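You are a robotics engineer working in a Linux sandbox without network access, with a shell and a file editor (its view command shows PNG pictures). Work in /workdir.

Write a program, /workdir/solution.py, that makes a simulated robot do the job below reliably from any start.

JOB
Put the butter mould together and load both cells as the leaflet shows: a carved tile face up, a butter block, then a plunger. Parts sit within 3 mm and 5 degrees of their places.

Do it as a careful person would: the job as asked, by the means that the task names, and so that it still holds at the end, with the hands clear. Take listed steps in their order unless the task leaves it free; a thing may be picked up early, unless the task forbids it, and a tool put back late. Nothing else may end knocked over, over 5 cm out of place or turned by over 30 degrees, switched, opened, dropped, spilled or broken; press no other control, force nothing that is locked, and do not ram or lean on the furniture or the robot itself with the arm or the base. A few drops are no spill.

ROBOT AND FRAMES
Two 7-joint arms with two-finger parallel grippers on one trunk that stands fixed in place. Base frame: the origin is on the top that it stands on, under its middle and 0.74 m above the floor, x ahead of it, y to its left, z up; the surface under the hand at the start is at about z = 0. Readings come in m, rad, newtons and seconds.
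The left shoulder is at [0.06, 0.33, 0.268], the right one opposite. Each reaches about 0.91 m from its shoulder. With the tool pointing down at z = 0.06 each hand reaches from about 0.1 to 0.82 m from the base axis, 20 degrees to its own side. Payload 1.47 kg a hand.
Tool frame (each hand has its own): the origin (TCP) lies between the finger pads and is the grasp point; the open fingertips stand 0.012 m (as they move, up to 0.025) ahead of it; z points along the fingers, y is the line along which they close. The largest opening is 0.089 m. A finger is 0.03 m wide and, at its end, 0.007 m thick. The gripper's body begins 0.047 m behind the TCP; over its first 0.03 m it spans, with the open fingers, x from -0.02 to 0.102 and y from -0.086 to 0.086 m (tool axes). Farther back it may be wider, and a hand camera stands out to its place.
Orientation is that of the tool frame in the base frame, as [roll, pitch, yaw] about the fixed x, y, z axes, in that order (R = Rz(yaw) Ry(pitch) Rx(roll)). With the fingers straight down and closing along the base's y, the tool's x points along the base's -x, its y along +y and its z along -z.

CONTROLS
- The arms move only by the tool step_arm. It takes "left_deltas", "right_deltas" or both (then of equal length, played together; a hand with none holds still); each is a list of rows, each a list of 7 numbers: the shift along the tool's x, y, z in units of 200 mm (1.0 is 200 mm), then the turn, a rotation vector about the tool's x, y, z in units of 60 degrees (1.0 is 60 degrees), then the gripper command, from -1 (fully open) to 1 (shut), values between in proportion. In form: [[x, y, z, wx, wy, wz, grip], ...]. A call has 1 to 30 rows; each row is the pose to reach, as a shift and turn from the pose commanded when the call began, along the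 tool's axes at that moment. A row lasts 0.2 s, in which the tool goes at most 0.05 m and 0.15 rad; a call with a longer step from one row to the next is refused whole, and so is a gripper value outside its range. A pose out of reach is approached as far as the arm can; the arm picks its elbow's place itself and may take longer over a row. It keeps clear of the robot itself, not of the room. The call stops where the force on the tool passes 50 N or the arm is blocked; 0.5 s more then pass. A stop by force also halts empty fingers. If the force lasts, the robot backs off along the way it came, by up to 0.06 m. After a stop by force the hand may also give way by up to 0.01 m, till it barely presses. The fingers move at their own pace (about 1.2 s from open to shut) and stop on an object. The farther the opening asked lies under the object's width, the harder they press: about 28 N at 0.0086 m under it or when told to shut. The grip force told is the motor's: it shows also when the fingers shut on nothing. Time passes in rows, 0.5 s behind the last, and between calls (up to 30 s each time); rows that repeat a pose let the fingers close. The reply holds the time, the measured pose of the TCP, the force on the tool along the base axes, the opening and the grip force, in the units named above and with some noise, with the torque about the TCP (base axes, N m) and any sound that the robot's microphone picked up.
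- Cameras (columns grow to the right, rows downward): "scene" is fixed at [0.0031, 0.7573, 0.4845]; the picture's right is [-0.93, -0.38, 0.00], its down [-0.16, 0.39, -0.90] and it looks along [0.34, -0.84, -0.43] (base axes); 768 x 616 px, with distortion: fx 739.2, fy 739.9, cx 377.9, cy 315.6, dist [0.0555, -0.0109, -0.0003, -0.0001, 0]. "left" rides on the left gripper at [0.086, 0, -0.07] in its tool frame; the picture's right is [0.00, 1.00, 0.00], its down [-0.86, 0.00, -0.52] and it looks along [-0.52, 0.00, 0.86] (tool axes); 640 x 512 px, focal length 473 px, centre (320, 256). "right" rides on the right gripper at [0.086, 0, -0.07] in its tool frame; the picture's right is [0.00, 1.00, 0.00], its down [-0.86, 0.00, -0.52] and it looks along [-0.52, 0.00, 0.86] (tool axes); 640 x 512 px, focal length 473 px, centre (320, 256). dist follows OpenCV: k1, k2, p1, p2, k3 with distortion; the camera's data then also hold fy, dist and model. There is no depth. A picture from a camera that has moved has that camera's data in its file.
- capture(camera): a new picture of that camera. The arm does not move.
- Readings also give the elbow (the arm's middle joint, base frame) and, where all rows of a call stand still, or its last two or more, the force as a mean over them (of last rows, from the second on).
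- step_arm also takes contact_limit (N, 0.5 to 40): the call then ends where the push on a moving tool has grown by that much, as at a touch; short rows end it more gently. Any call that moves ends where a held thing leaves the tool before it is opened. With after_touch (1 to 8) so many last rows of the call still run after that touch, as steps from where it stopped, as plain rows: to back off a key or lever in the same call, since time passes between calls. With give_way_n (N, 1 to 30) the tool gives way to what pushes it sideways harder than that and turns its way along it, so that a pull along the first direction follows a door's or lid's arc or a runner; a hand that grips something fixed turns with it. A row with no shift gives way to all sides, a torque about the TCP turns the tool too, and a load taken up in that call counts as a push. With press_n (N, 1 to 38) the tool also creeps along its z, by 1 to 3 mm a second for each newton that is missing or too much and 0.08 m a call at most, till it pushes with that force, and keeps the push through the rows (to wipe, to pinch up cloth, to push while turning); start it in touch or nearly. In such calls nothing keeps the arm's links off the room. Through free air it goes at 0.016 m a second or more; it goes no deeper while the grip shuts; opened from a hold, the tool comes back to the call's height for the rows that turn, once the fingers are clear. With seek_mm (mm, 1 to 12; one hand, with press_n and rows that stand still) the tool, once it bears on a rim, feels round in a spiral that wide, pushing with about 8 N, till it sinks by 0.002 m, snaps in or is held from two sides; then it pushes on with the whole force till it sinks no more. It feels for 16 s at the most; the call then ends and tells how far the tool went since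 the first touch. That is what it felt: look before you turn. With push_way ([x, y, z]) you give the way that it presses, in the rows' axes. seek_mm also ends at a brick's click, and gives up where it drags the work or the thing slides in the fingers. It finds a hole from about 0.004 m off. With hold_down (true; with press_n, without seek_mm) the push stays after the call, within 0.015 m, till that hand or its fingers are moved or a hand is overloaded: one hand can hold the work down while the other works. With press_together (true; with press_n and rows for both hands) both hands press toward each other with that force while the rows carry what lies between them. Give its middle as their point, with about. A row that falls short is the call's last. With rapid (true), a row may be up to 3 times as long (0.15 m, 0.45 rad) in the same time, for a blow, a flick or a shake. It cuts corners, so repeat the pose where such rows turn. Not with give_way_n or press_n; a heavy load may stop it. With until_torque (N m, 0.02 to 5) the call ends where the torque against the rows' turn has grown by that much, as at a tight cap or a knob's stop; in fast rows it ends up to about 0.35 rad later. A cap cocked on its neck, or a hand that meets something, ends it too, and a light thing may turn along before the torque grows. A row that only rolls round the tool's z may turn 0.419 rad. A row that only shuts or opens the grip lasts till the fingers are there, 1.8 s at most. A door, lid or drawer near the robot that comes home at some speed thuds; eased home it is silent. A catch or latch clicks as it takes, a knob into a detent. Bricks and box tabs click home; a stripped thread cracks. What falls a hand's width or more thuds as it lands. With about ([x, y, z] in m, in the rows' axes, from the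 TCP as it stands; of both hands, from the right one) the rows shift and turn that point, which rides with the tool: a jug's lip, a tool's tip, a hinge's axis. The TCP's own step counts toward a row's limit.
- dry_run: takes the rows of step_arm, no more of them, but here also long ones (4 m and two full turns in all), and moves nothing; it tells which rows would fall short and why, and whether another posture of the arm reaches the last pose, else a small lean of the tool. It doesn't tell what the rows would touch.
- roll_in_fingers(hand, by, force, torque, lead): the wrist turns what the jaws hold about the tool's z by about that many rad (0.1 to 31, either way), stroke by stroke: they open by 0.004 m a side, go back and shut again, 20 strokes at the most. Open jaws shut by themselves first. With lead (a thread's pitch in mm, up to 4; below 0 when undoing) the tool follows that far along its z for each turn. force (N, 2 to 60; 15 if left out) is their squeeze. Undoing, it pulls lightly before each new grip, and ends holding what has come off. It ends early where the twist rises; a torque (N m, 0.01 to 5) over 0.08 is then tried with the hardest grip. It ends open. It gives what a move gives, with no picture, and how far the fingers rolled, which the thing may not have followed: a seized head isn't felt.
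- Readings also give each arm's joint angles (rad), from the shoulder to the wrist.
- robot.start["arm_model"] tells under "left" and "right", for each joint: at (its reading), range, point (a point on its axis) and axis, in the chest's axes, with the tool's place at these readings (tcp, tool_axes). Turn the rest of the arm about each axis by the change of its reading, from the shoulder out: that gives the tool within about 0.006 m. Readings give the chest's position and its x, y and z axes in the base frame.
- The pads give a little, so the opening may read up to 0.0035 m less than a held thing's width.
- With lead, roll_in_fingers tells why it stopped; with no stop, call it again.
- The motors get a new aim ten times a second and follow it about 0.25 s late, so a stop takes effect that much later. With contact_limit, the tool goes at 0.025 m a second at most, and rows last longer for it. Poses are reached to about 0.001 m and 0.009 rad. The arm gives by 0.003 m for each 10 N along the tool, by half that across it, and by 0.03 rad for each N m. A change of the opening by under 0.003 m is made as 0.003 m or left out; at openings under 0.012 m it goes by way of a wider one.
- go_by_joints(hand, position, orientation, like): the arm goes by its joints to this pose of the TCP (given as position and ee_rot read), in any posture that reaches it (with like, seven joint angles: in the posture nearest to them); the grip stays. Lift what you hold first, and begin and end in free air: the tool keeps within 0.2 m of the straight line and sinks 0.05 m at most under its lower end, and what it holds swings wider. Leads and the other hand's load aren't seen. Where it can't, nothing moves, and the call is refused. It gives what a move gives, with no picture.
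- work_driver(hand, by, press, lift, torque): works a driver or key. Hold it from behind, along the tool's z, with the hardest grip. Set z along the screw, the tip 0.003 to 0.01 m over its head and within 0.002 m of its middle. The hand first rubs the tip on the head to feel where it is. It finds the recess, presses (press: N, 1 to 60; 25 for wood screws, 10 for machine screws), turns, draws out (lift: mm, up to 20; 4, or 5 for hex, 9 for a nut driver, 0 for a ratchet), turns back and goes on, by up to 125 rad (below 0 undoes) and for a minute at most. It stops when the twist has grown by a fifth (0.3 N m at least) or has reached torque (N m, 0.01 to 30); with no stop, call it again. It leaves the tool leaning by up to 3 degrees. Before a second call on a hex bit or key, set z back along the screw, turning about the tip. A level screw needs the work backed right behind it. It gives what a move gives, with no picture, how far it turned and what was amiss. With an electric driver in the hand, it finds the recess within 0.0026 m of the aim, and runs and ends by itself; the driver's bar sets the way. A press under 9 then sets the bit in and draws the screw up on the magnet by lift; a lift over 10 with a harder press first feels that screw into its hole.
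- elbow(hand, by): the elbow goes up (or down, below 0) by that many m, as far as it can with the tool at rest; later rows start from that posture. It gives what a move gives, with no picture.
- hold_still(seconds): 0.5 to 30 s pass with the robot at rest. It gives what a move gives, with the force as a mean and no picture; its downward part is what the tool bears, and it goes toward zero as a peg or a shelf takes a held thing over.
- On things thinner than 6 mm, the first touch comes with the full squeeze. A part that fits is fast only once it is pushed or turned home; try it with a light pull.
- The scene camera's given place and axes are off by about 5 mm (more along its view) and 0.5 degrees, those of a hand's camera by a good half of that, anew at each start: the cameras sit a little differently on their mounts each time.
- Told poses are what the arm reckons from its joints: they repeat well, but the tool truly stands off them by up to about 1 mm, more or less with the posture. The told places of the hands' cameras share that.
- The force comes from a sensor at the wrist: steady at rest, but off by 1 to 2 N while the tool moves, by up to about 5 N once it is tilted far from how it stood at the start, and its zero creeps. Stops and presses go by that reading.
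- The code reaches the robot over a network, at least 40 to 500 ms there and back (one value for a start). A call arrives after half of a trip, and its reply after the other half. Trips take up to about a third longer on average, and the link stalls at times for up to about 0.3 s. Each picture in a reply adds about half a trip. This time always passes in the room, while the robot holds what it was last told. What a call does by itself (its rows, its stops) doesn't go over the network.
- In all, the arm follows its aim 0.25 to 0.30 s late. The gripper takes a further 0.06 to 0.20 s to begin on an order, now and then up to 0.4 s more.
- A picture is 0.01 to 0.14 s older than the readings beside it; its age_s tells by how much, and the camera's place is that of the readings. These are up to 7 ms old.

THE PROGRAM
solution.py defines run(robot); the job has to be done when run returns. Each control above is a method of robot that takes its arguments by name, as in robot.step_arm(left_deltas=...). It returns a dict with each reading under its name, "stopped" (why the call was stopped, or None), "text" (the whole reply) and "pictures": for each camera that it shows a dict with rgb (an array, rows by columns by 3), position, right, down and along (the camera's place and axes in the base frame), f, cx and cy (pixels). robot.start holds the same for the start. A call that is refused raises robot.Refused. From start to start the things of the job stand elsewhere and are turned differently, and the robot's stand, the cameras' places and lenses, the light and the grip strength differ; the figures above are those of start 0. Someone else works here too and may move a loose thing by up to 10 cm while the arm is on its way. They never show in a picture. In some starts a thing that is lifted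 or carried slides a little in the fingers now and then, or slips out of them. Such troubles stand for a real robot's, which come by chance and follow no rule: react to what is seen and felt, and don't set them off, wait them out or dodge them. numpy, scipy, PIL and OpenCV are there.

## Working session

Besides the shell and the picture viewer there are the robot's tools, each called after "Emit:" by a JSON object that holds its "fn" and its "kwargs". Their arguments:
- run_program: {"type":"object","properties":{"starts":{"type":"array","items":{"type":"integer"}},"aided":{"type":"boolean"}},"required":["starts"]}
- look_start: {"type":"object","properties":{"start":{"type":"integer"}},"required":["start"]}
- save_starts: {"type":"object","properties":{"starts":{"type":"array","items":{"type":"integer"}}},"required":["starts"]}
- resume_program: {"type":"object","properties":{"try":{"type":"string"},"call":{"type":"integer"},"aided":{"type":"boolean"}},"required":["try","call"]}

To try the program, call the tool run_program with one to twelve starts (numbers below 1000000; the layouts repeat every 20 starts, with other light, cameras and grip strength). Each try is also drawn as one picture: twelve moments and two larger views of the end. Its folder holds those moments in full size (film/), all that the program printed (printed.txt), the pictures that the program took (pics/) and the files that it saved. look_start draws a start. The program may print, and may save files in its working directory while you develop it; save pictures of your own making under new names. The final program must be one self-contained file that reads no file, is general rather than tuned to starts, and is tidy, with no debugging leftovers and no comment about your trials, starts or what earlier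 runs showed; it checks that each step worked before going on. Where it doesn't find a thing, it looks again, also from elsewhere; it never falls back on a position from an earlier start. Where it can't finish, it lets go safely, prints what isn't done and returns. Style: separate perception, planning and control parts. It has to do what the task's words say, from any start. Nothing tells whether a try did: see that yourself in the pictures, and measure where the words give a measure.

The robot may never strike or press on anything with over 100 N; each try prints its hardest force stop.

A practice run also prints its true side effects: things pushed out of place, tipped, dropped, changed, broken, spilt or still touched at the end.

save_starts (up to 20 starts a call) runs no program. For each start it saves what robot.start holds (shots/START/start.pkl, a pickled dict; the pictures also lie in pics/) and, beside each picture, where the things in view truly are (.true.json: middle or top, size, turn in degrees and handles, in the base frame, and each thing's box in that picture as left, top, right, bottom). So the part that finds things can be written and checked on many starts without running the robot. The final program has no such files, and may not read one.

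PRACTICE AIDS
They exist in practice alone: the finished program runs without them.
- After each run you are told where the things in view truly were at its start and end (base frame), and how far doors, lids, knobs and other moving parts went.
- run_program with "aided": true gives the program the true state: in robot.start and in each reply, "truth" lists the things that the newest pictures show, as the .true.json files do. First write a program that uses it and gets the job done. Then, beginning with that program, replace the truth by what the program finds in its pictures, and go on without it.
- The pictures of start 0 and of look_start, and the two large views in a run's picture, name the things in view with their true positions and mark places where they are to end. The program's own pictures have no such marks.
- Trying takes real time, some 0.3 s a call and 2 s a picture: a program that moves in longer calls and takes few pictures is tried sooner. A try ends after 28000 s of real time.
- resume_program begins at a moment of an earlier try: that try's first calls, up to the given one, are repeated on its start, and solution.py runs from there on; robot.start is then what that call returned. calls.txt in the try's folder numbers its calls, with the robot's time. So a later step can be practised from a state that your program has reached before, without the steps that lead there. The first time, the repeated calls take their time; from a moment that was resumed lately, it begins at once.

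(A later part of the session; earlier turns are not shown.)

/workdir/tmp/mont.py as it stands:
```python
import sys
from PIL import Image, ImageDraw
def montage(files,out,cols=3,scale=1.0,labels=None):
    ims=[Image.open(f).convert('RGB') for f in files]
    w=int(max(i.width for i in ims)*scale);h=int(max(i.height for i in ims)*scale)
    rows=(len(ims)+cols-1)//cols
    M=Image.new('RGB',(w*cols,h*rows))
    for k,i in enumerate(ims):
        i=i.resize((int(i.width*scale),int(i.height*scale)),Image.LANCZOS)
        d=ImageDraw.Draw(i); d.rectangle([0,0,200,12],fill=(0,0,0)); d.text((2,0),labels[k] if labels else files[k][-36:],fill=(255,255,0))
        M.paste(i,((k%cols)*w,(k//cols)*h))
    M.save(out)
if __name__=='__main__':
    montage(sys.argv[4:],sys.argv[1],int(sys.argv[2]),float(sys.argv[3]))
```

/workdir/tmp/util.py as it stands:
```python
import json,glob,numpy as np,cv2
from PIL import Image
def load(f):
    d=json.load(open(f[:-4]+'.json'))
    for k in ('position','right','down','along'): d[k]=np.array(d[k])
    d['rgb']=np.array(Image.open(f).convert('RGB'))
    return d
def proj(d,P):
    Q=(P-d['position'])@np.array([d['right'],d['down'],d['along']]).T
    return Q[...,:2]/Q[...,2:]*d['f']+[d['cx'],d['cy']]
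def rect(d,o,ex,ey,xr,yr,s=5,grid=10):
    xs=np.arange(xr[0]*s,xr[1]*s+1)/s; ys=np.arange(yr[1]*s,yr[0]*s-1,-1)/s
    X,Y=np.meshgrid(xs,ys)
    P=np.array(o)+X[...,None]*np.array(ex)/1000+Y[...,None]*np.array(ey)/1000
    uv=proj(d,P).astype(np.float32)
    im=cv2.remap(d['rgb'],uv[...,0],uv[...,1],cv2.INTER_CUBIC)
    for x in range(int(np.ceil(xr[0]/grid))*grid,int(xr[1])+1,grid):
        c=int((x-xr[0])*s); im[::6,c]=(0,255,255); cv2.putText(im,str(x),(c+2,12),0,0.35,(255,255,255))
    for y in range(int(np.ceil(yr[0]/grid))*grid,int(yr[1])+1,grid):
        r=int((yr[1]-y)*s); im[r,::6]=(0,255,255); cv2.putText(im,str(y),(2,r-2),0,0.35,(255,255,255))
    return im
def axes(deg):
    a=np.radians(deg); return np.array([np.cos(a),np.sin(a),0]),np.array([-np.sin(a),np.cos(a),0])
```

Emit:
{"fn": "run_program", "kwargs": {"starts": [0], "aided": true}}

```text
start 0: the program ran to its end; ended at 243 s after 143 calls; force stops 0; side effects: none; picture: runs/006_start0/film.png
truly, at the start (base frame, m): mould base middle [0.394, -0.105, 0.015], turned 12.0 degrees; long mould wall middle [0.403, 0.256, 0.042], turned -68.0 degrees; long mould wall middle [0.357, 0.237, 0.042], turned 112.0 degrees; cross board middle [0.272, 0.192, 0.041], turned -68.0 degrees; cross board middle [0.291, 0.146, 0.041], turned -68.0 degrees; cross board middle [0.31, 0.1, 0.041], turned -68.0 degrees; mould yoke middle [0.237, 0.302, 0.022], turned -68.0 degrees; mould yoke middle [0.257, 0.251, 0.022], turned -68.0 degrees; carved tile middle [0.418, -0.284, 0.012], turned -88.0 degrees; butter block middle [0.415, -0.379, 0.024], turned -95.0 degrees; butter plunger middle [0.412, -0.474, 0.03], turned -92.0 degrees; carved tile middle [0.308, -0.28, 0.012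], turned -97.0 degrees; butter block middle [0.267, -0.382, 0.024], turned 76.0 degrees; butter plunger middle [0.302, -0.47, 0.03], turned -87.0 degrees; mould leaflet middle [0.658, -0.083, 0.133], turned -88.0 degrees; print tray middle [0.359, -0.377, 0.006], turned -92.0 degrees
truly, at the end (base frame, m): mould base middle [0.394, -0.105, 0.015], turned 12.0 degrees; long mould wall middle [0.403, 0.256, 0.042], turned -68.0 degrees; long mould wall middle [0.357, 0.237, 0.042], turned 112.0 degrees; cross board middle [0.272, 0.192, 0.041], turned -68.0 degrees; cross board middle [0.291, 0.146, 0.041], turned -68.0 degrees; cross board middle [0.31, 0.1, 0.041], turned -68.0 degrees; mould yoke middle [0.237, 0.302, 0.022], turned -68.0 degrees; mould yoke middle [0.257, 0.251, 0.022], turned -68.0 degrees; carved tile middle [0.418, -0.284, 0.012], turned -88.0 degrees; butter block middle [0.415, -0.379, 0.024], turned -95.0 degrees; butter plunger middle [0.412, -0.474, 0.03], turned -92.0 degrees; carved tile middle [0.308, -0.28, 0.012], turned -97.0 degrees; butter block middle [0.267, -0.382, 0.024], turned 76.0 degrees; butter plunger middle [0.302, -0.47, 0.03], turned -87.0 degrees; wall tray middle [0.324, 0.224, 0.006], turned -68.0 degrees; print tray middle [0.359, -0.377, 0.006], turned -92.0 degrees
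```

```bash
cd /workdir; python3 - <<'E'
import pickle,glob,numpy as np
from scipy.spatial.transform import Rotation as Rot
np.set_printoptions(suppress=True,linewidth=200,precision=2)
o=pickle.load(open(sorted(glob.glob('runs/*/servo.pkl'))[-1],'rb'))
r=o['pos'];p0,R0=r[0][1:3]
c=np.cumsum([R0@x[0][:3] for x in r],0); m=np.array([(x[1]-p0)*1000 for x in r]); e=np.array([(x[4]-x[1])*1000 for x in r])
for k in range(16): print(c[k],m[k],m[k]-c[k],e[k])
print('err mean/std',(m-c).mean(0),(m-c).std(0))
for nm,M in (('base',m),('tool',m@R0)):
  for a in range(3):
    qs=np.arange(0.4,2.5,0.002); s=[abs(np.exp(2j*np.pi*M[:,a]/q).mean()) for q in qs]; print(nm,a,qs[np.argmax(s)],max(s))
r=o['rot'];p0,R0=r[0][1:3]
C=[np.eye(3)]
for x in r[1:]: C.append(C[-1]@Rot.from_rotvec(np.radians(x[0][3:])).as_matrix())
c=np.degrees(Rot.from_matrix(C).as_rotvec()); m=np.degrees(Rot.from_matrix([R0.T@x[2] for x in r]).as_rotvec())
for k in range(14): print(c[k],m[k],m[k]-c[k],(r[k][1]-p0)*1000)
print('err mean/std',(m-c).mean(0),(m-c).std(0))
for nm,M in (('tool',m),('base',m@R0.T)):
  for a in range(3):
    qs=np.arange(0.2,1,0.002); s=[abs(np.exp(2j*np.pi*M[:,a]/q).mean()) for q in qs]; print(nm,a,qs[np.argmax(s)],max(s))
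E
```

```text
[0. 0. 0.] [0. 0. 0.] [0. 0. 0.] [0. 0. 0.]
[-0.04 -3.2   5.52] [-0.1 -2.6  5.9] [-0.06  0.6   0.38] [0.  0.1 0.1]
[ 3.15  6.14 -4.98] [ 3.3  6.4 -4.6] [0.15 0.26 0.38] [ 0.1  0.1 -0.1]
[-2.48  1.75 -0.52] [-2.3  2.  -0.4] [0.18 0.25 0.12] [-0.2  0.   0. ]
[-6.4   0.7   5.98] [-6.7  1.   5.9] [-0.3   0.3  -0.08] [ 0.  -0.1  0.2]
[-0.93 -7.   -2.73] [-1.1 -6.7 -2.6] [-0.17  0.3   0.13] [0.2 0.  0.2]
[ 1.2   5.72 -0.52] [ 0.9  6.  -0.5] [-0.3   0.28  0.02] [-0.1  0.2 -0.1]
[2.56 0.41 5.65] [2.7 1.1 5.9] [0.14 0.69 0.25] [ 0.1 -0.1  0.1]
[ 2.89  4.02 -1.78] [ 2.8  4.4 -1.8] [-0.09  0.38 -0.02] [ 0.   0.1 -0.2]
[-0.52 -1.92 -5.96] [-0.6 -0.9 -5.9] [-0.08  1.02  0.06] [-0.1 -0.1 -0.2]
[-6.12 -0.95 -1.79] [-6.3 -1.  -1.9] [-0.18 -0.05 -0.11] [-0.2 -0.1  0. ]
[-1.29 -2.27  4.39] [-1.4 -1.7  4.8] [-0.11  0.57  0.41] [0.2 0.  0.1]
[-2.45 -1.05  2.28] [-2.8 -1.1  2.8] [-0.35 -0.05  0.52] [-0.2  0.  -0.2]
[-2.19  4.12 -5.22] [-2.4  4.5 -4.4] [-0.21  0.38  0.82] [0.2 0.  0.1]
[1.06 1.6  2.13] [0.9 2.2 2.4] [-0.16  0.6   0.27] [0.  0.1 0. ]
[-0.01 -2.25  1.31] [ 0.1 -1.3  1.7] [0.11 0.95 0.39] [ 0.  -0.2  0.1]
err mean/std [-0.13  0.38  0.29] [0.27 0.28 0.27]
base 0 0.4760000000000001 0.3820902384186995
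base 1 1.0740000000000007 0.3098229908398111
base 2 1.0920000000000005 0.36244432873376636
tool 0 0.4800000000000001 0.444767338688713
tool 1 0.45200000000000007 0.3865076657347926
tool 2 1.0920000000000005 0.36126886686615634
[0. 0. 0.] [0. 0. 0.] [0. 0. 0.] [0. 0. 0.]
[ 2.22 -1.5   0.06] [ 2.18 -1.89  0.04] [-0.04 -0.39 -0.02] [ 0.2 -0.3  0.5]
[-2.4  -1.72  1.85] [-2.56 -1.93  1.74] [-0.16 -0.21 -0.12] [0.  0.  0.4]
[ 1.44  0.24 -1.44] [ 1.21 -0.19 -1.54] [-0.23 -0.43 -0.11] [-0.1 -0.2  0.4]
[ 0.25 -2.5   0.99] [ 0.42 -2.69  0.82] [ 0.16 -0.19 -0.17] [-0.1 -0.3  0.4]
[1.03 0.68 0.5 ] [1.09 0.46 0.28] [ 0.06 -0.22 -0.22] [ 0.  -0.1  0.4]
[-2.18 -1.33  0.32] [-2.3  -1.61  0.37] [-0.12 -0.28  0.05] [-0.4 -0.5  0.5]
[-0.6   2.43  2.01] [-0.52  2.4   2.18] [ 0.08 -0.03  0.17] [-0.2  0.2  0.7]
[-1.8   0.4   0.91] [-1.9   0.04  0.86] [-0.1  -0.35 -0.05] [-0.3  0.   0.6]
[-1.87 -0.99  1.03] [-1.78 -0.99  0.9 ] [ 0.09  0.   -0.13] [-0.5  0.   0.6]
[ 1.97 -0.85 -1.32] [ 1.82 -1.06 -1.47] [-0.15 -0.21 -0.15] [-0.3  0.   0.5]
[ 1.58  0.35 -0.12] [ 1.61  0.05 -0.34] [ 0.02 -0.3  -0.23] [-0.3  0.1  0.5]
[-1.26 -2.17 -2.44] [-1.25 -2.44 -2.2 ] [ 0.   -0.27  0.24] [ 0.1 -0.1  1.1]
[ 0.28 -1.56  2.37] [ 0.25 -1.77  2.07] [-0.03 -0.21 -0.3 ] [0.1 0.2 1.1]
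err mean/std [-0.07 -0.2  -0.05] [0.14 0.12 0.14]
tool 0 0.3840000000000002 0.3746197634010132
tool 1 0.24600000000000005 0.37219096164295634
tool 2 0.36800000000000016 0.33207637924405586
base 0 0.23600000000000004 0.3684511118188762
base 1 0.47000000000000025 0.2758865806171851
base 2 0.36800000000000016 0.34666993187656797
```

```bash
cd /workdir; python3 - <<'E'
import sys,glob,pickle; sys.path.insert(0,'tmp')
from PIL import Image
from mont import montage
fs=sorted(glob.glob('data/v_*.pkl'))
print([f[7:-4] for f in fs])
sel=[f for f in fs if 'finger' in f]+['data/v_print_right_08.pkl','data/v_wall_left_20.pkl','data/v_base_left_09.pkl']
out=[]
for k,f in enumerate(sel):
    Image.fromarray(pickle.load(open(f,'rb'))['rgb']).save(f'tmp/e{k}.png'); out.append(f'tmp/e{k}.png')
montage([out[i] for i in (0,2,4,6,7,8)],'tmp/m1.png',3,1.0,[sel[i] for i in (0,2,4,6,7,8)])
E
```

```text
['base_left_00', 'base_left_01', 'base_left_02', 'base_left_03', 'base_left_04', 'base_left_05', 'base_left_06', 'base_left_07', 'base_left_08', 'base_left_09', 'base_left_10', 'finger_right_11', 'finger_right_12', 'finger_right_13', 'finger_right_14', 'finger_right_15', 'finger_right_16', 'print_right_00', 'print_right_01', 'print_right_02', 'print_right_03', 'print_right_04', 'print_right_05', 'print_right_06', 'print_right_07', 'print_right_08', 'print_right_09', 'print_right_10', 'wall_left_11', 'wall_left_12', 'wall_left_13', 'wall_left_14', 'wall_left_15', 'wall_left_16', 'wall_left_17', 'wall_left_18', 'wall_left_19', 'wall_left_20']
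```

View /workdir/tmp/m1.png

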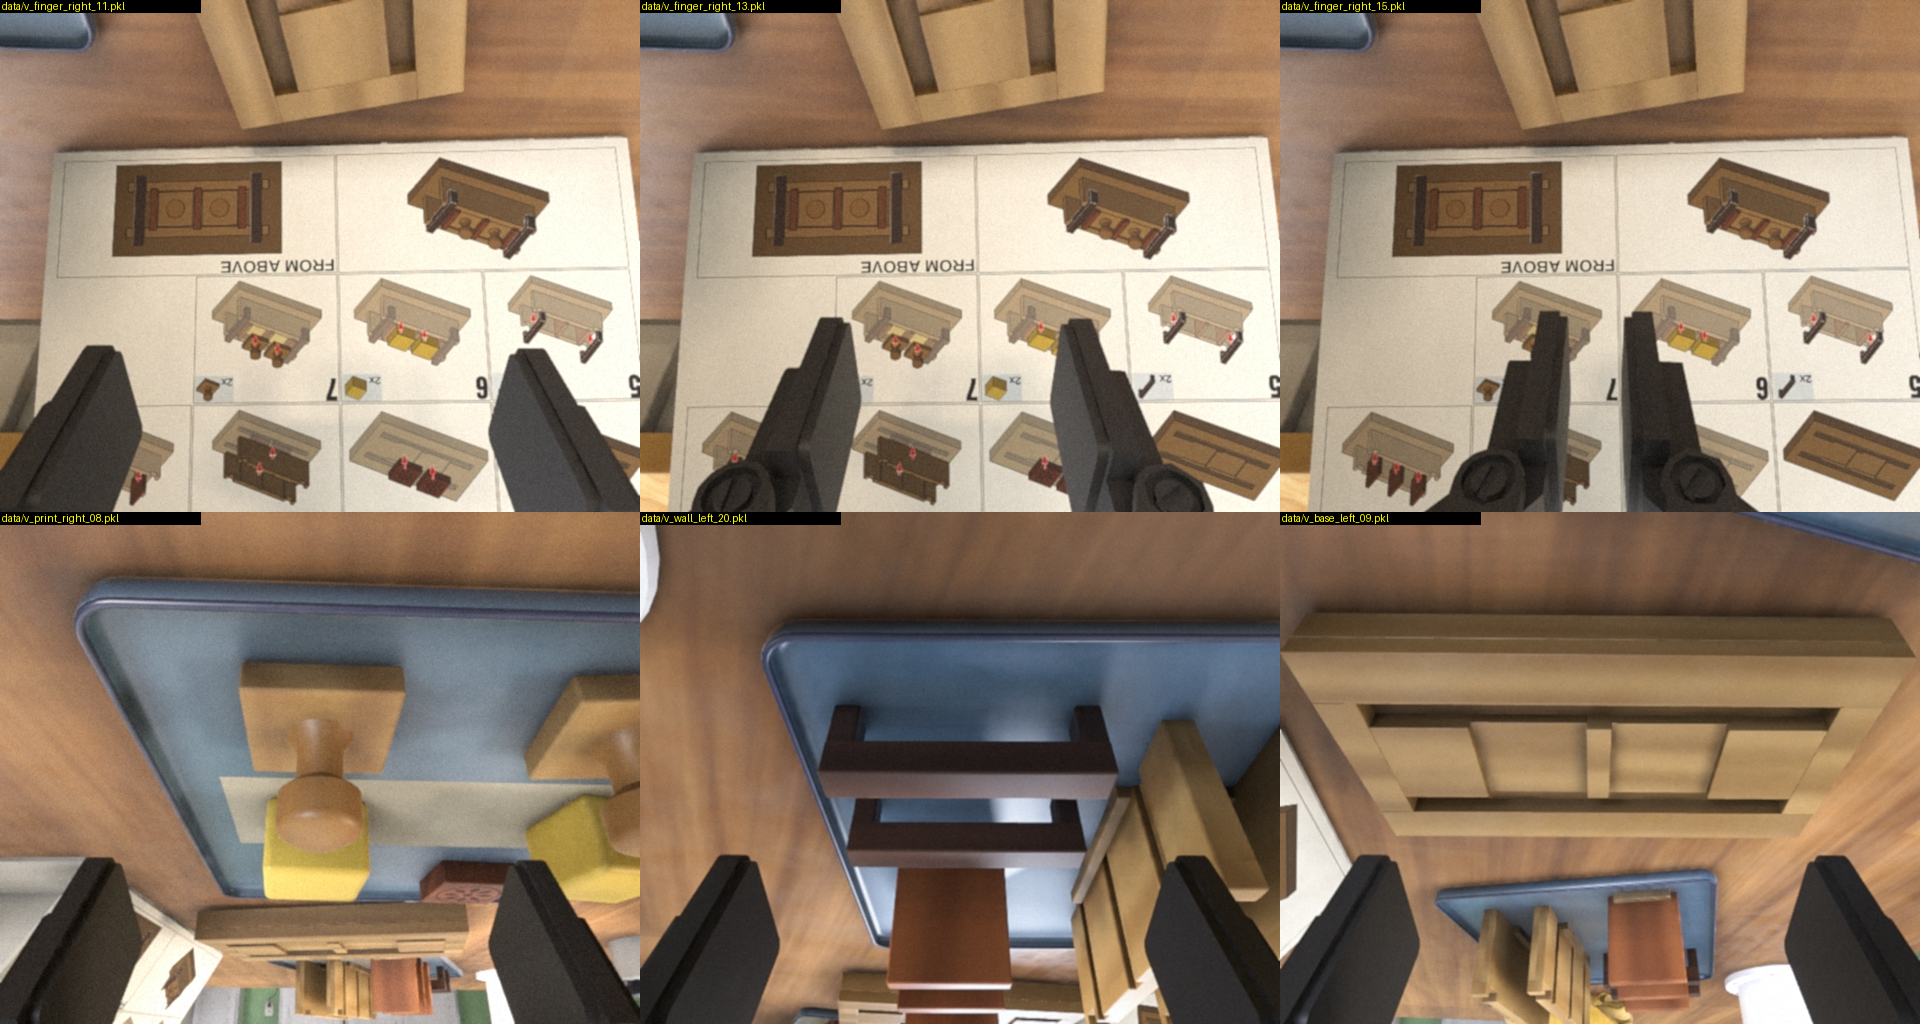

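```bash
cd /workdir; mkdir -p src; cat > src/10_geometry.py <<'E'
"""Assembles the butter mould in the leaflet's order and loads both of its cells.

Sections: geometry, the kit, perception, planning, control, the job.
Lengths are in mm, angles in rad, poses are 4 x 4 matrices in the base frame.
"""
import itertools

import cv2
import numpy as np
from scipy import ndimage
from scipy.spatial.transform import Rotation

rad = np.radians


# ------------------------------------------------------------------ geometry

def make_pose(position=(0, 0, 0), rotation=None):
    pose = np.eye(4)
    pose[:3, 3] = position
    if rotation is not None:
        pose[:3, :3] = rotation
    return pose


def shift(x=0.0, y=0.0, z=0.0):
    return make_pose((x, y, z))


def turn(x=0.0, y=0.0, z=0.0):
    return make_pose(rotation=Rotation.from_rotvec([x, y, z]).as_matrix())


def from_twist(twist):
    return shift(*twist[:3]) @ turn(*twist[3:])


def to_twist(pose):
    return np.r_[pose[:3, 3], Rotation.from_matrix(pose[:3, :3]).as_rotvec()]


def inverse(pose):
    return make_pose(-pose[:3, :3].T @ pose[:3, 3], pose[:3, :3].T)


def apply(pose, points):
    return points @ pose[:3, :3].T + pose[:3, 3]


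def wrap(angle, period=2 * np.pi):
    return (angle + period / 2) % period - period / 2


def yaw_of(pose):
    return np.arctan2(pose[1, 0], pose[0, 0])


def tilt_of(pose):
    return np.arccos(np.clip(pose[2, 2], -1, 1))


def box(x, y, z):
    """Low and high corner of a box; a single number stands for a span about zero."""
    spans = [sorted(s) if np.ndim(s) else (-s, s) for s in (x, y, z)]
    return np.array(spans, float).T


def rays_hit(origin, points, boxes, margin):
    """Tells for each point whether a box, grown by the margin, lies between it and the origin."""
    way = (origin - points)[:, None, :]
    way = np.where(np.abs(way) < 1e-9, 1e-9, way)
    a = (boxes[:, 0] - margin - points[:, None, :]) / way
    b = (boxes[:, 1] + margin - points[:, None, :]) / way
    enter, leave = np.minimum(a, b).max(2), np.maximum(a, b).min(2)
    return ((enter < leave) & (leave > 0) & (enter < 1)).any(1)


def outer_edges(boxes):
    """The convex edges of a union of boxes, as pairs of end points."""
    cuts = [np.unique(boxes[:, :, k]) for k in range(3)]
    middles = np.stack(np.meshgrid(*[(c[1:] + c[:-1]) / 2 for c in cuts], indexing="ij"), -1)
    inside = (middles[..., None, :] > boxes[:, 0]) & (middles[..., None, :] < boxes[:, 1])
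    filled = np.pad(inside.all(-1).any(-1), 1).astype(int)
    edges = []
    for k in range(3):
        i, j = [a for a in range(3) if a != k]
        cells = filled.transpose(i, j, k)
        convex = cells[:-1, :-1] + cells[1:, :-1] + cells[:-1, 1:] + cells[1:, 1:] == 1
        for a, b in zip(*np.nonzero(convex.any(2))):
            for first, last in np.flatnonzero(np.diff(convex[a, b].astype(int))).reshape(-1, 2):
                ends = np.zeros((2, 3))
                ends[:, i], ends[:, j], ends[:, k] = cuts[i][a], cuts[j][b], cuts[k][[first, last]]
                edges.append(ends)
    return edges
E
cat > tmp/devfit.py <<'E'
import sys,glob,pickle
exec(open('/workdir/src/10_geometry.py').read())
from PIL import Image
def samples(edges,spacing=4.0,trim=0.8):
    P=[];T=[]
    for a,b in edges:
        L=np.linalg.norm(b-a); t=(b-a)/L; n=max(1,int(round((L-2*trim)/spacing))); s=(L-2*trim)/n
        for k in range(n): P.append(a+t*(trim+(k+.5)*s)); T.append(t*s/2)
    return np.array(P),np.array(T)
def both(f): return [f(1),f(-1)]
def base(p): 
    return [box(p['L'],p['W'],(0,30-p['sd']))]+both(lambda s:box(p['L'],(s*p['so'],s*p['W']),(0,30)))+both(lambda s:box((s*p['sl'],s*p['L']),p['W'],(0,30)))+both(lambda s:box((s*p['ro'],s*p['L']),p['si'],(0,30)))+[box(p['ri'],p['si'],(0,30)),box(p['L'],p['si'],(0,30-p['rd']))]
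def wall(p):
    g=7-p['gd'];lo=76-p['nd']
    return [box(p['L'],(-7,g),(0,lo)),box(p['ni'],(-7,g),(0,76))]+both(lambda s:box((s*p['g0'],s*p['g1']),7,(0,76)))+both(lambda s:box((s*p['g2'],s*p['ni']),7,(0,76)))+both(lambda s:box((s*p['g2'],s*p['L']),7,(0,lo)))+both(lambda s:box((s*p['no'],s*p['L']),7,(0,76)))
def yoke(p): return [box(p['T'],p['L'],(36-p['b'],36))]+both(lambda s:box(p['T'],(s*p['i'],s*p['L']),(0,36)))
def plain(p): return [box(p['x'],p['y'],(0,p['z']))]
MAKE=dict(base=base,wall=wall,yoke=yoke,board=plain,tile=plain,butter=plain,plunger=plain)
PAR=dict(base=dict(L=125,W=70,sd=12,so=42.5,si=27.5,sl=105.5,ro=60,ri=6,rd=4),wall=dict(L=105,gd=4,nd=9,ni=78.5,no=96.5,g0=5.6,g1=60,g2=71.2),yoke=dict(T=8,L=53.5,b=14,i=42.6),board=dict(x=5,y=31,z=74),tile=dict(x=26,y=26,z=16),butter=dict(x=25,y=25,z=40),plunger=dict(x=26,y=26,z=11))
def model(n,p=None,spacing=4.0):
    B=np.array(MAKE[n](p or PAR[n])); return (B,*samples(outer_edges(B),spacing))
def tip(w): return 12+np.sqrt(55**2-(35.465-(88.7-w)/2)**2)-42.04
def fingers(w):
    t=tip(w); return np.array(both(lambda s:box(16,(s*w/2,s*(w/2+7)),(t-17,t)))+both(lambda s:box(16,(s*w/2,s*(w/2+12)),(t-45,t-16)))+both(lambda s:box(18,(s*w/2,s*(w/2+30)),(t-80,t-38))))
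TC=make_pose((86.6,0,-69.7),np.array([[0,1,0],[-.8556,0,-.5177],[-.5177,0,.8556]]).T)
class V:
    def __init__(s,f):
        d=pickle.load(open(f,'rb')); s.d=d; s.side=d['side']; s.name=f
        s.told=make_pose(d['position']*1000,Rotation.from_matrix(np.array([d['right'],d['down'],d['along']]).T).as_matrix())
        s.img=cv2.GaussianBlur(d['rgb'].astype(np.float32),(0,0),0.7); s.w=d['read'][s.side+'_grip_width']*1000; s.own=np.eye(4)
    def cam(s): return s.told@s.own@MOUNT[s.side]
MOUNT=dict(left=np.eye(4),right=np.eye(4)); K=dict(f=473.2,c=np.array([319.5,255.5]),k1=0.0)
def px(Q):
    q=Q[...,:2]/Q[...,2:]; return q*(1+K['k1']*(q**2).sum(-1,keepdims=True))*K['f']+K['c']
def measure(v,objs,i,rng):
    n,T=objs[i]; B,P,Tn=MOD[n]; C=v.cam(); M=inverse(C)@T
    Q=apply(M,P); u=px(Q); ok=(Q[:,2]>20)&(u>8).all(1)&(u<[632,504]).all(1)
    W=apply(T,P)
    for j,(m,U) in enumerate(objs):
        Ui=inverse(U); ok&=~rays_hit(apply(Ui,C[:3,3]),apply(Ui,W),OCC.get(m,MOD[m][0]) if j!=i else np.vstack([B]+([KNOB] if m=='plunger' else [])),-0.05 if j==i else 1.0)
    Ui=inverse(v.told@inverse(TC)); ok&=~rays_hit(apply(Ui,C[:3,3]),apply(Ui,W),fingers(v.w),2.0)
    if n in('wall','board'): ok&=P[:,2]>14
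    else: ok&=P[:,2]>1
    idx=np.flatnonzero(ok)
    if len(idx)<3: return None
    u=u[idx]; t=px(apply(M,P[idx]+Tn[idx]))-u; nrm=np.c_[-t[:,1],t[:,0]]/np.linalg.norm(t,axis=1)[:,None]
    o=np.arange(-rng-1,rng+1.01,0.5); g=u[:,None,None]+nrm[:,None,None]*o[None,:,None,None]+t[:,None,None]*np.linspace(-.8,.8,5)[None,None,:,None]
    pr=cv2.remap(v.img,g.reshape(len(u),-1,2).astype(np.float32),None,cv2.INTER_CUBIC,borderMode=cv2.BORDER_REPLICATE).reshape(len(u),len(o),5,3).mean(2)
    m=np.linalg.norm(pr[:,2:]-pr[:,:-2],axis=2); o=o[1:-1]
    pk=(m[:,1:-1]>=m[:,2:])&(m[:,1:-1]>m[:,:-2])
    sc=pk*np.minimum(m[:,1:-1],25)*np.exp(-.5*(o[1:-1]/(rng*.7))**2); k=sc.argmax(1)+1; r=np.arange(len(u))
    a,b,c=m[r,k-1],m[r,k],m[r,k+1]; off=o[k]+.25*(a-c)/np.minimum(a-2*b+c,-1e-6)
    good=(sc.max(1)>0)&(b>5)
    return idx[good],(u+nrm*off[:,None])[good],nrm[good],np.minimum(b[good]/15,1),len(idx)
KNOB=box(15,15,(11,52))[None]
MOD={n:model(n) for n in MAKE}; OCC=dict(plunger=np.vstack([MOD['plunger'][0],KNOB]))
def draw(v,objs,s=2):
    im=cv2.resize(v.d['rgb'],None,fx=s,fy=s,interpolation=cv2.INTER_CUBIC)
    for i,(n,T) in enumerate(objs):
        m=measure(v,objs,i,2)
        if m is None: continue
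        for a in px(apply(inverse(v.cam())@T,MOD[n][1][m[0]])): im[int((a[1]+.5)*s)-0:int((a[1]+.5)*s)+2,int((a[0]+.5)*s):int((a[0]+.5)*s)+2]=(0,255,255)
    return im
E
cat > tmp/calib.py <<'E'
exec(open('/workdir/tmp/devfit.py').read())
import json
from scipy.optimize import least_squares
np.set_printoptions(suppress=True,linewidth=200,precision=2)
NM={'mould base':'base','long mould wall':'wall','cross board':'board','mould yoke':'yoke','carved tile':'tile','butter block':'butter','butter plunger':'plunger'}
objs=[[NM[t['name']],shift(t['centre'][0]*1000,t['centre'][1]*1000,t['foot_top_z'][0]*1000)@turn(z=rad(t['yaw']))] for t in json.load(open('shots/0/pics/000_scene.true.json'))['things'] if t['name'] in NM]
views=[V(f) for f in sorted(glob.glob('data/v_*.pkl')) if 'finger' not in f]
for it,rng in enumerate([8,6,4,3,2,2,2,2,2,2]):
    free=it>=4
    keys=[(n,k) for n in PAR for k in PAR[n]] if free else []
    dP={}
    for n,k in keys:
        p=dict(PAR[n]);p[k]+=1e-4; dP[n,k]=(model(n,p)[1]-MOD[n][1])/1e-4
    nv,no=len(views),len(objs); N=12+6*nv+6*no+len(keys)+2
    H=np.zeros((N,N));g=np.zeros(N);res=[];perv=[]
    for vi,v in enumerate(views):
        rv=[]
        for i,(n,T) in enumerate(objs):
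            m=measure(v,objs,i,rng)
            if m is None or len(m[0])==0: continue
            idx,u,nr,w,_=m; M=inverse(v.cam())@T; X=MOD[n][1][idx]; Q=apply(M,X); r=((px(Q)-u)*nr).sum(1)
            q=Q[:,:2]/Q[:,2:]
            G=K['f']/Q[:,2:]*np.c_[nr,-(nr*q).sum(1)]; Go=G@M[:3,:3]
            J=np.zeros((len(r),N)); Jc=-np.c_[G,np.cross(Q,G)]; s=0 if v.side=='left' else 6
            J[:,s:s+6]=Jc; J[:,12+6*vi:18+6*vi]=Jc; J[:,12+6*nv+6*i:18+6*nv+6*i]=np.c_[Go,np.cross(X,Go)]
            for ki,kk in enumerate(keys):
                if kk[0]==n: J[:,12+6*nv+6*no+ki]=(Go*dP[kk][idx]).sum(1)
            J[:,-2]=(nr*q).sum(1); J[:,-1]=(nr*q).sum(1)*(q**2).sum(1)*K['f']
            w=w/(1+(r/(rng*.25))**2)/1.0**2
            H+=J.T@(J*w[:,None]); g+=J.T@(w*r); rv+=list(r)
        res+=rv; perv.append(np.median(np.abs(rv)))
    sig=np.r_[np.tile([3,3,3,.006,.006,.006],2),np.tile([.4,.4,.4,.001,.001,.001],nv),np.tile([10,10,.1,1e-4,1e-4,.1],no),np.ones(len(keys))*.5,[2 if free else 1e-4,.02 if free else 1e-6]]
    cur=np.r_[to_twist(MOUNT['left']),to_twist(MOUNT['right']),np.concatenate([to_twist(v.own) for v in views]),np.zeros(6*no+len(keys)+2)]
    for i,(n,T) in enumerate(objs): cur[12+6*nv+6*i+2]=T[2,3]-(0 if n=='base' else 4)
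    d=-np.linalg.solve(H+np.diag(1/sig**2),g+cur/sig**2)
    MOUNT['left']=MOUNT['left']@from_twist(d[:6]);MOUNT['right']=MOUNT['right']@from_twist(d[6:12])
    for vi,v in enumerate(views): v.own=v.own@from_twist(d[12+6*vi:18+6*vi])
    for i,o in enumerate(objs): o[1]=o[1]@from_twist(d[12+6*nv+6*i:18+6*nv+6*i])
    for ki,(n,k) in enumerate(keys): PAR[n][k]+=d[12+6*nv+6*no+ki]
    K['f']+=d[-2];K['k1']+=d[-1]
    for n in MAKE: MOD[n]=model(n)
    print(it,len(res),np.median(np.abs(res)).round(3),K)
tw=lambda T:to_twist(T)*[1,1,1,57.3,57.3,57.3]
print(tw(MOUNT['left']),tw(MOUNT['right']))
for n in PAR: print(n,{k:round(float(x),2) for k,x in PAR[n].items()})
for n,T in objs: print(n,T[:3,3],np.degrees(yaw_of(T)).round(2))
for v,p in zip(views,perv): print(v.name[7:-4],tw(v.own),round(p,2))
Image.fromarray(np.hstack([draw(views[i],objs,1.5) for i in (31,9)])).save('tmp/m1.png')
E
time python3 tmp/calib.py
```

```text
0 17826 1.936 {'f': np.float64(473.2000001365358), 'c': array([319.5, 255.5]), 'k1': np.float64(-1.256456329973421e-09)}
1 17991 0.581 {'f': np.float64(473.20000019778354), 'c': array([319.5, 255.5]), 'k1': np.float64(7.409273495438089e-10)}
2 17996 0.318 {'f': np.float64(473.20000023081775), 'c': array([319.5, 255.5]), 'k1': np.float64(9.593420446651402e-10)}
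3 17967 0.292 {'f': np.float64(473.20000024356443), 'c': array([319.5, 255.5]), 'k1': np.float64(5.487686996615569e-10)}
4 17696 0.277 {'f': np.float64(472.8765102783214), 'c': array([319.5, 255.5]), 'k1': np.float64(-0.0005572637704174203)}
5 17793 0.226 {'f': np.float64(472.8130019888026), 'c': array([319.5, 255.5]), 'k1': np.float64(-0.0006886125065962911)}
6 17853 0.217 {'f': np.float64(472.8050578842299), 'c': array([319.5, 255.5]), 'k1': np.float64(-0.0007781904380483935)}
7 17829 0.214 {'f': np.float64(472.79949297301897), 'c': array([319.5, 255.5]), 'k1': np.float64(-0.000852536405745708)}
8 17821 0.214 {'f': np.float64(472.7992069989852), 'c': array([319.5, 255.5]), 'k1': np.float64(-0.0008649831582868885)}
9 17829 0.214 {'f': np.float64(472.79012660271445), 'c': array([319.5, 255.5]), 'k1': np.float64(-0.0008757962437122885)}
[-0.45  0.84  3.97 -0.08 -0.05 -0.07] [ 0.72 -1.23 -2.52 -0.1   0.02 -0.42]
base {'L': 125.25, 'W': 70.08, 'sd': 12.0, 'so': 42.53, 'si': 27.58, 'sl': 106.05, 'ro': 60.35, 'ri': 5.79, 'rd': 4.0}
wall {'L': 104.83, 'gd': 3.92, 'nd': 8.27, 'ni': 78.0, 'no': 96.24, 'g0': 5.74, 'g1': 60.19, 'g2': 71.85}
yoke {'T': 7.85, 'L': 53.36, 'b': 14.77, 'i': 43.18}
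board {'x': 4.79, 'y': 30.79, 'z': 74.16}
tile {'x': 25.98, 'y': 26.0, 'z': 15.65}
butter {'x': 24.83, 'y': 24.69, 'z': 38.08}
plunger {'x': 25.87, 'y': 25.97, 'z': 11.44}
base [ 393.53 -105.8     0.06] 11.57
wall [402.95 255.28   4.  ] -68.07
wall [356.63 236.6    3.98] 111.99
board [272.06 191.67   4.  ] -67.99
board [290.81 145.25   3.99] -67.97
board [309.43  98.82   4.02] -68.05
yoke [236.4  301.66   3.9 ] -68.06
yoke [257.03 250.61   3.97] -68.03
tile [ 417.37 -284.92    4.01] -87.87
butter [ 414.62 -379.88    3.97] -94.85
plunger [ 411.43 -475.27    3.99] -91.79
tile [ 307.29 -281.33    3.99] -96.81
butter [ 266.93 -382.92    4.03] 76.04
plunger [ 301.25 -471.68    4.01] -86.75
base_left_00 [-0.2   0.2   0.06 -0.04 -0.01  0.01] 0.15
base_left_01 [ 0.11  0.04 -0.   -0.04  0.01  0.01] 0.09
base_left_02 [ 0.11  0.07  0.06 -0.02  0.02 -0.01] 0.1
base_left_03 [ 0.06 -0.11  0.1  -0.    0.01  0.01] 0.1
base_left_04 [-0.08  0.11  0.09  0.03 -0.   -0.  ] 0.09
base_left_05 [-0.02  0.2   0.02  0.01 -0.02  0.  ] 0.13
base_left_06 [-0.09 -0.43 -0.26  0.03 -0.03 -0.  ] 0.11
base_left_07 [ 0.12 -0.19  0.07  0.02  0.02 -0.  ] 0.12
base_left_08 [-0.07 -0.12 -0.03  0.01  0.01 -0.01] 0.11
base_left_09 [ 0.    0.05  0.22 -0.01  0.01  0.03] 0.22
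base_left_10 [ 0.42 -0.11  0.4  -0.04  0.    0.01] 0.13
print_right_00 [ 0.18 -0.4   0.15  0.02  0.02 -0.03] 0.25
print_right_01 [-0.03  0.01 -0.01  0.01  0.01 -0.  ] 0.23
print_right_02 [-0.11  0.15  0.26  0.    0.01  0.02] 0.31
print_right_03 [-0.04  0.21  0.01 -0.02 -0.01  0.03] 0.28
print_right_04 [ 0.19 -0.41 -0.29  0.02  0.03 -0.02] 0.25
print_right_05 [ 0.07  0.2   0.07 -0.01  0.01  0.01] 0.27
print_right_06 [ 0.27 -0.05  0.08  0.    0.01  0.  ] 0.23
print_right_07 [ 0.02 -0.08 -0.46 -0.01 -0.02 -0.01] 0.3
print_right_08 [-0.63  0.29  0.2   0.   -0.04 -0.04] 0.34
print_right_09 [ 0.16 -0.01 -0.02 -0.    0.   -0.  ] 0.23
print_right_10 [-0.06  0.07 -0.02 -0.01 -0.01  0.02] 0.26
wall_left_11 [-0.1   0.05 -0.35  0.04 -0.02 -0.01] 0.27
wall_left_12 [ 0.05 -0.07 -0.01 -0.01 -0.04 -0.01] 0.21
wall_left_13 [ 0.22  0.02  0.26  0.04 -0.04 -0.01] 0.33
wall_left_14 [-0.28  0.06  0.22  0.    0.05 -0.04] 0.32
wall_left_15 [ 0.04  0.14 -0.17  0.02  0.04  0.03] 0.3
wall_left_16 [ 0.02  0.2   0.36 -0.03  0.01 -0.03] 0.36
wall_left_17 [ 0.07 -0.36 -0.5   0.02  0.01  0.06] 0.3
wall_left_18 [-0.2  -0.08 -0.24 -0.02  0.03 -0.  ] 0.26
wall_left_19 [-0.2   0.36 -0.23  0.04 -0.03 -0.02] 0.33
wall_left_20 [ 0.01 -0.    0.01 -0.06 -0.02  0.  ] 0.38
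real	0m11.104s
user	0m20.263s
sys	0m0.311s
```

```bash
cd /workdir; cat > tmp/side.py <<'E'
exec(open('/workdir/tmp/devfit.py').read())
sys.path.insert(0,'tmp')
from util import rect,axes
MOUNT['left']=from_twist(np.array([-0.45,0.84,3.97,*rad([-0.08,-0.05,-0.07])]));MOUNT['right']=from_twist(np.array([0.72,-1.23,-2.52,*rad([-0.1,0.02,-0.42])]))
def D(f):
    v=V(f);C=v.cam();return dict(rgb=v.d['rgb'],position=C[:3,3]/1000,right=C[:3,0],down=C[:3,1],along=C[:3,2],f=473.2,cx=319.5,cy=255.5)
ex,ey=axes(-1.8)
a=rect(D('data/v_print_right_08.pkl'),[.41143,-.47527,.004],ex,[0,0,1],(-35,35),(-5,65),7,5)
ex,ey=axes(-87.87)
b=rect(D('data/v_print_right_00.pkl'),[.41737,-.28492,.020],ex,ey,(-35,35),(-35,35),7,5)
ex,ey=axes(11.57)
c=rect(D('data/v_base_left_09.pkl'),np.array([.39353,-.1058,0])-ey*.070,ex,[0,0,1],(-35,35),(-5,65),7,5)
d=D('data/v_finger_right_15.pkl');T=V('data/v_finger_right_15.pkl').told@inverse(TC)
e=rect(d,apply(T,np.array([15.,0,0]))/1000,T[:3,1],-T[:3,2],(-45,45),(-35,35),7,5)
Image.fromarray(np.hstack([a,b,c,e])).save('tmp/m1.png')
E
python3 tmp/side.py
```

```text
(no output)
```

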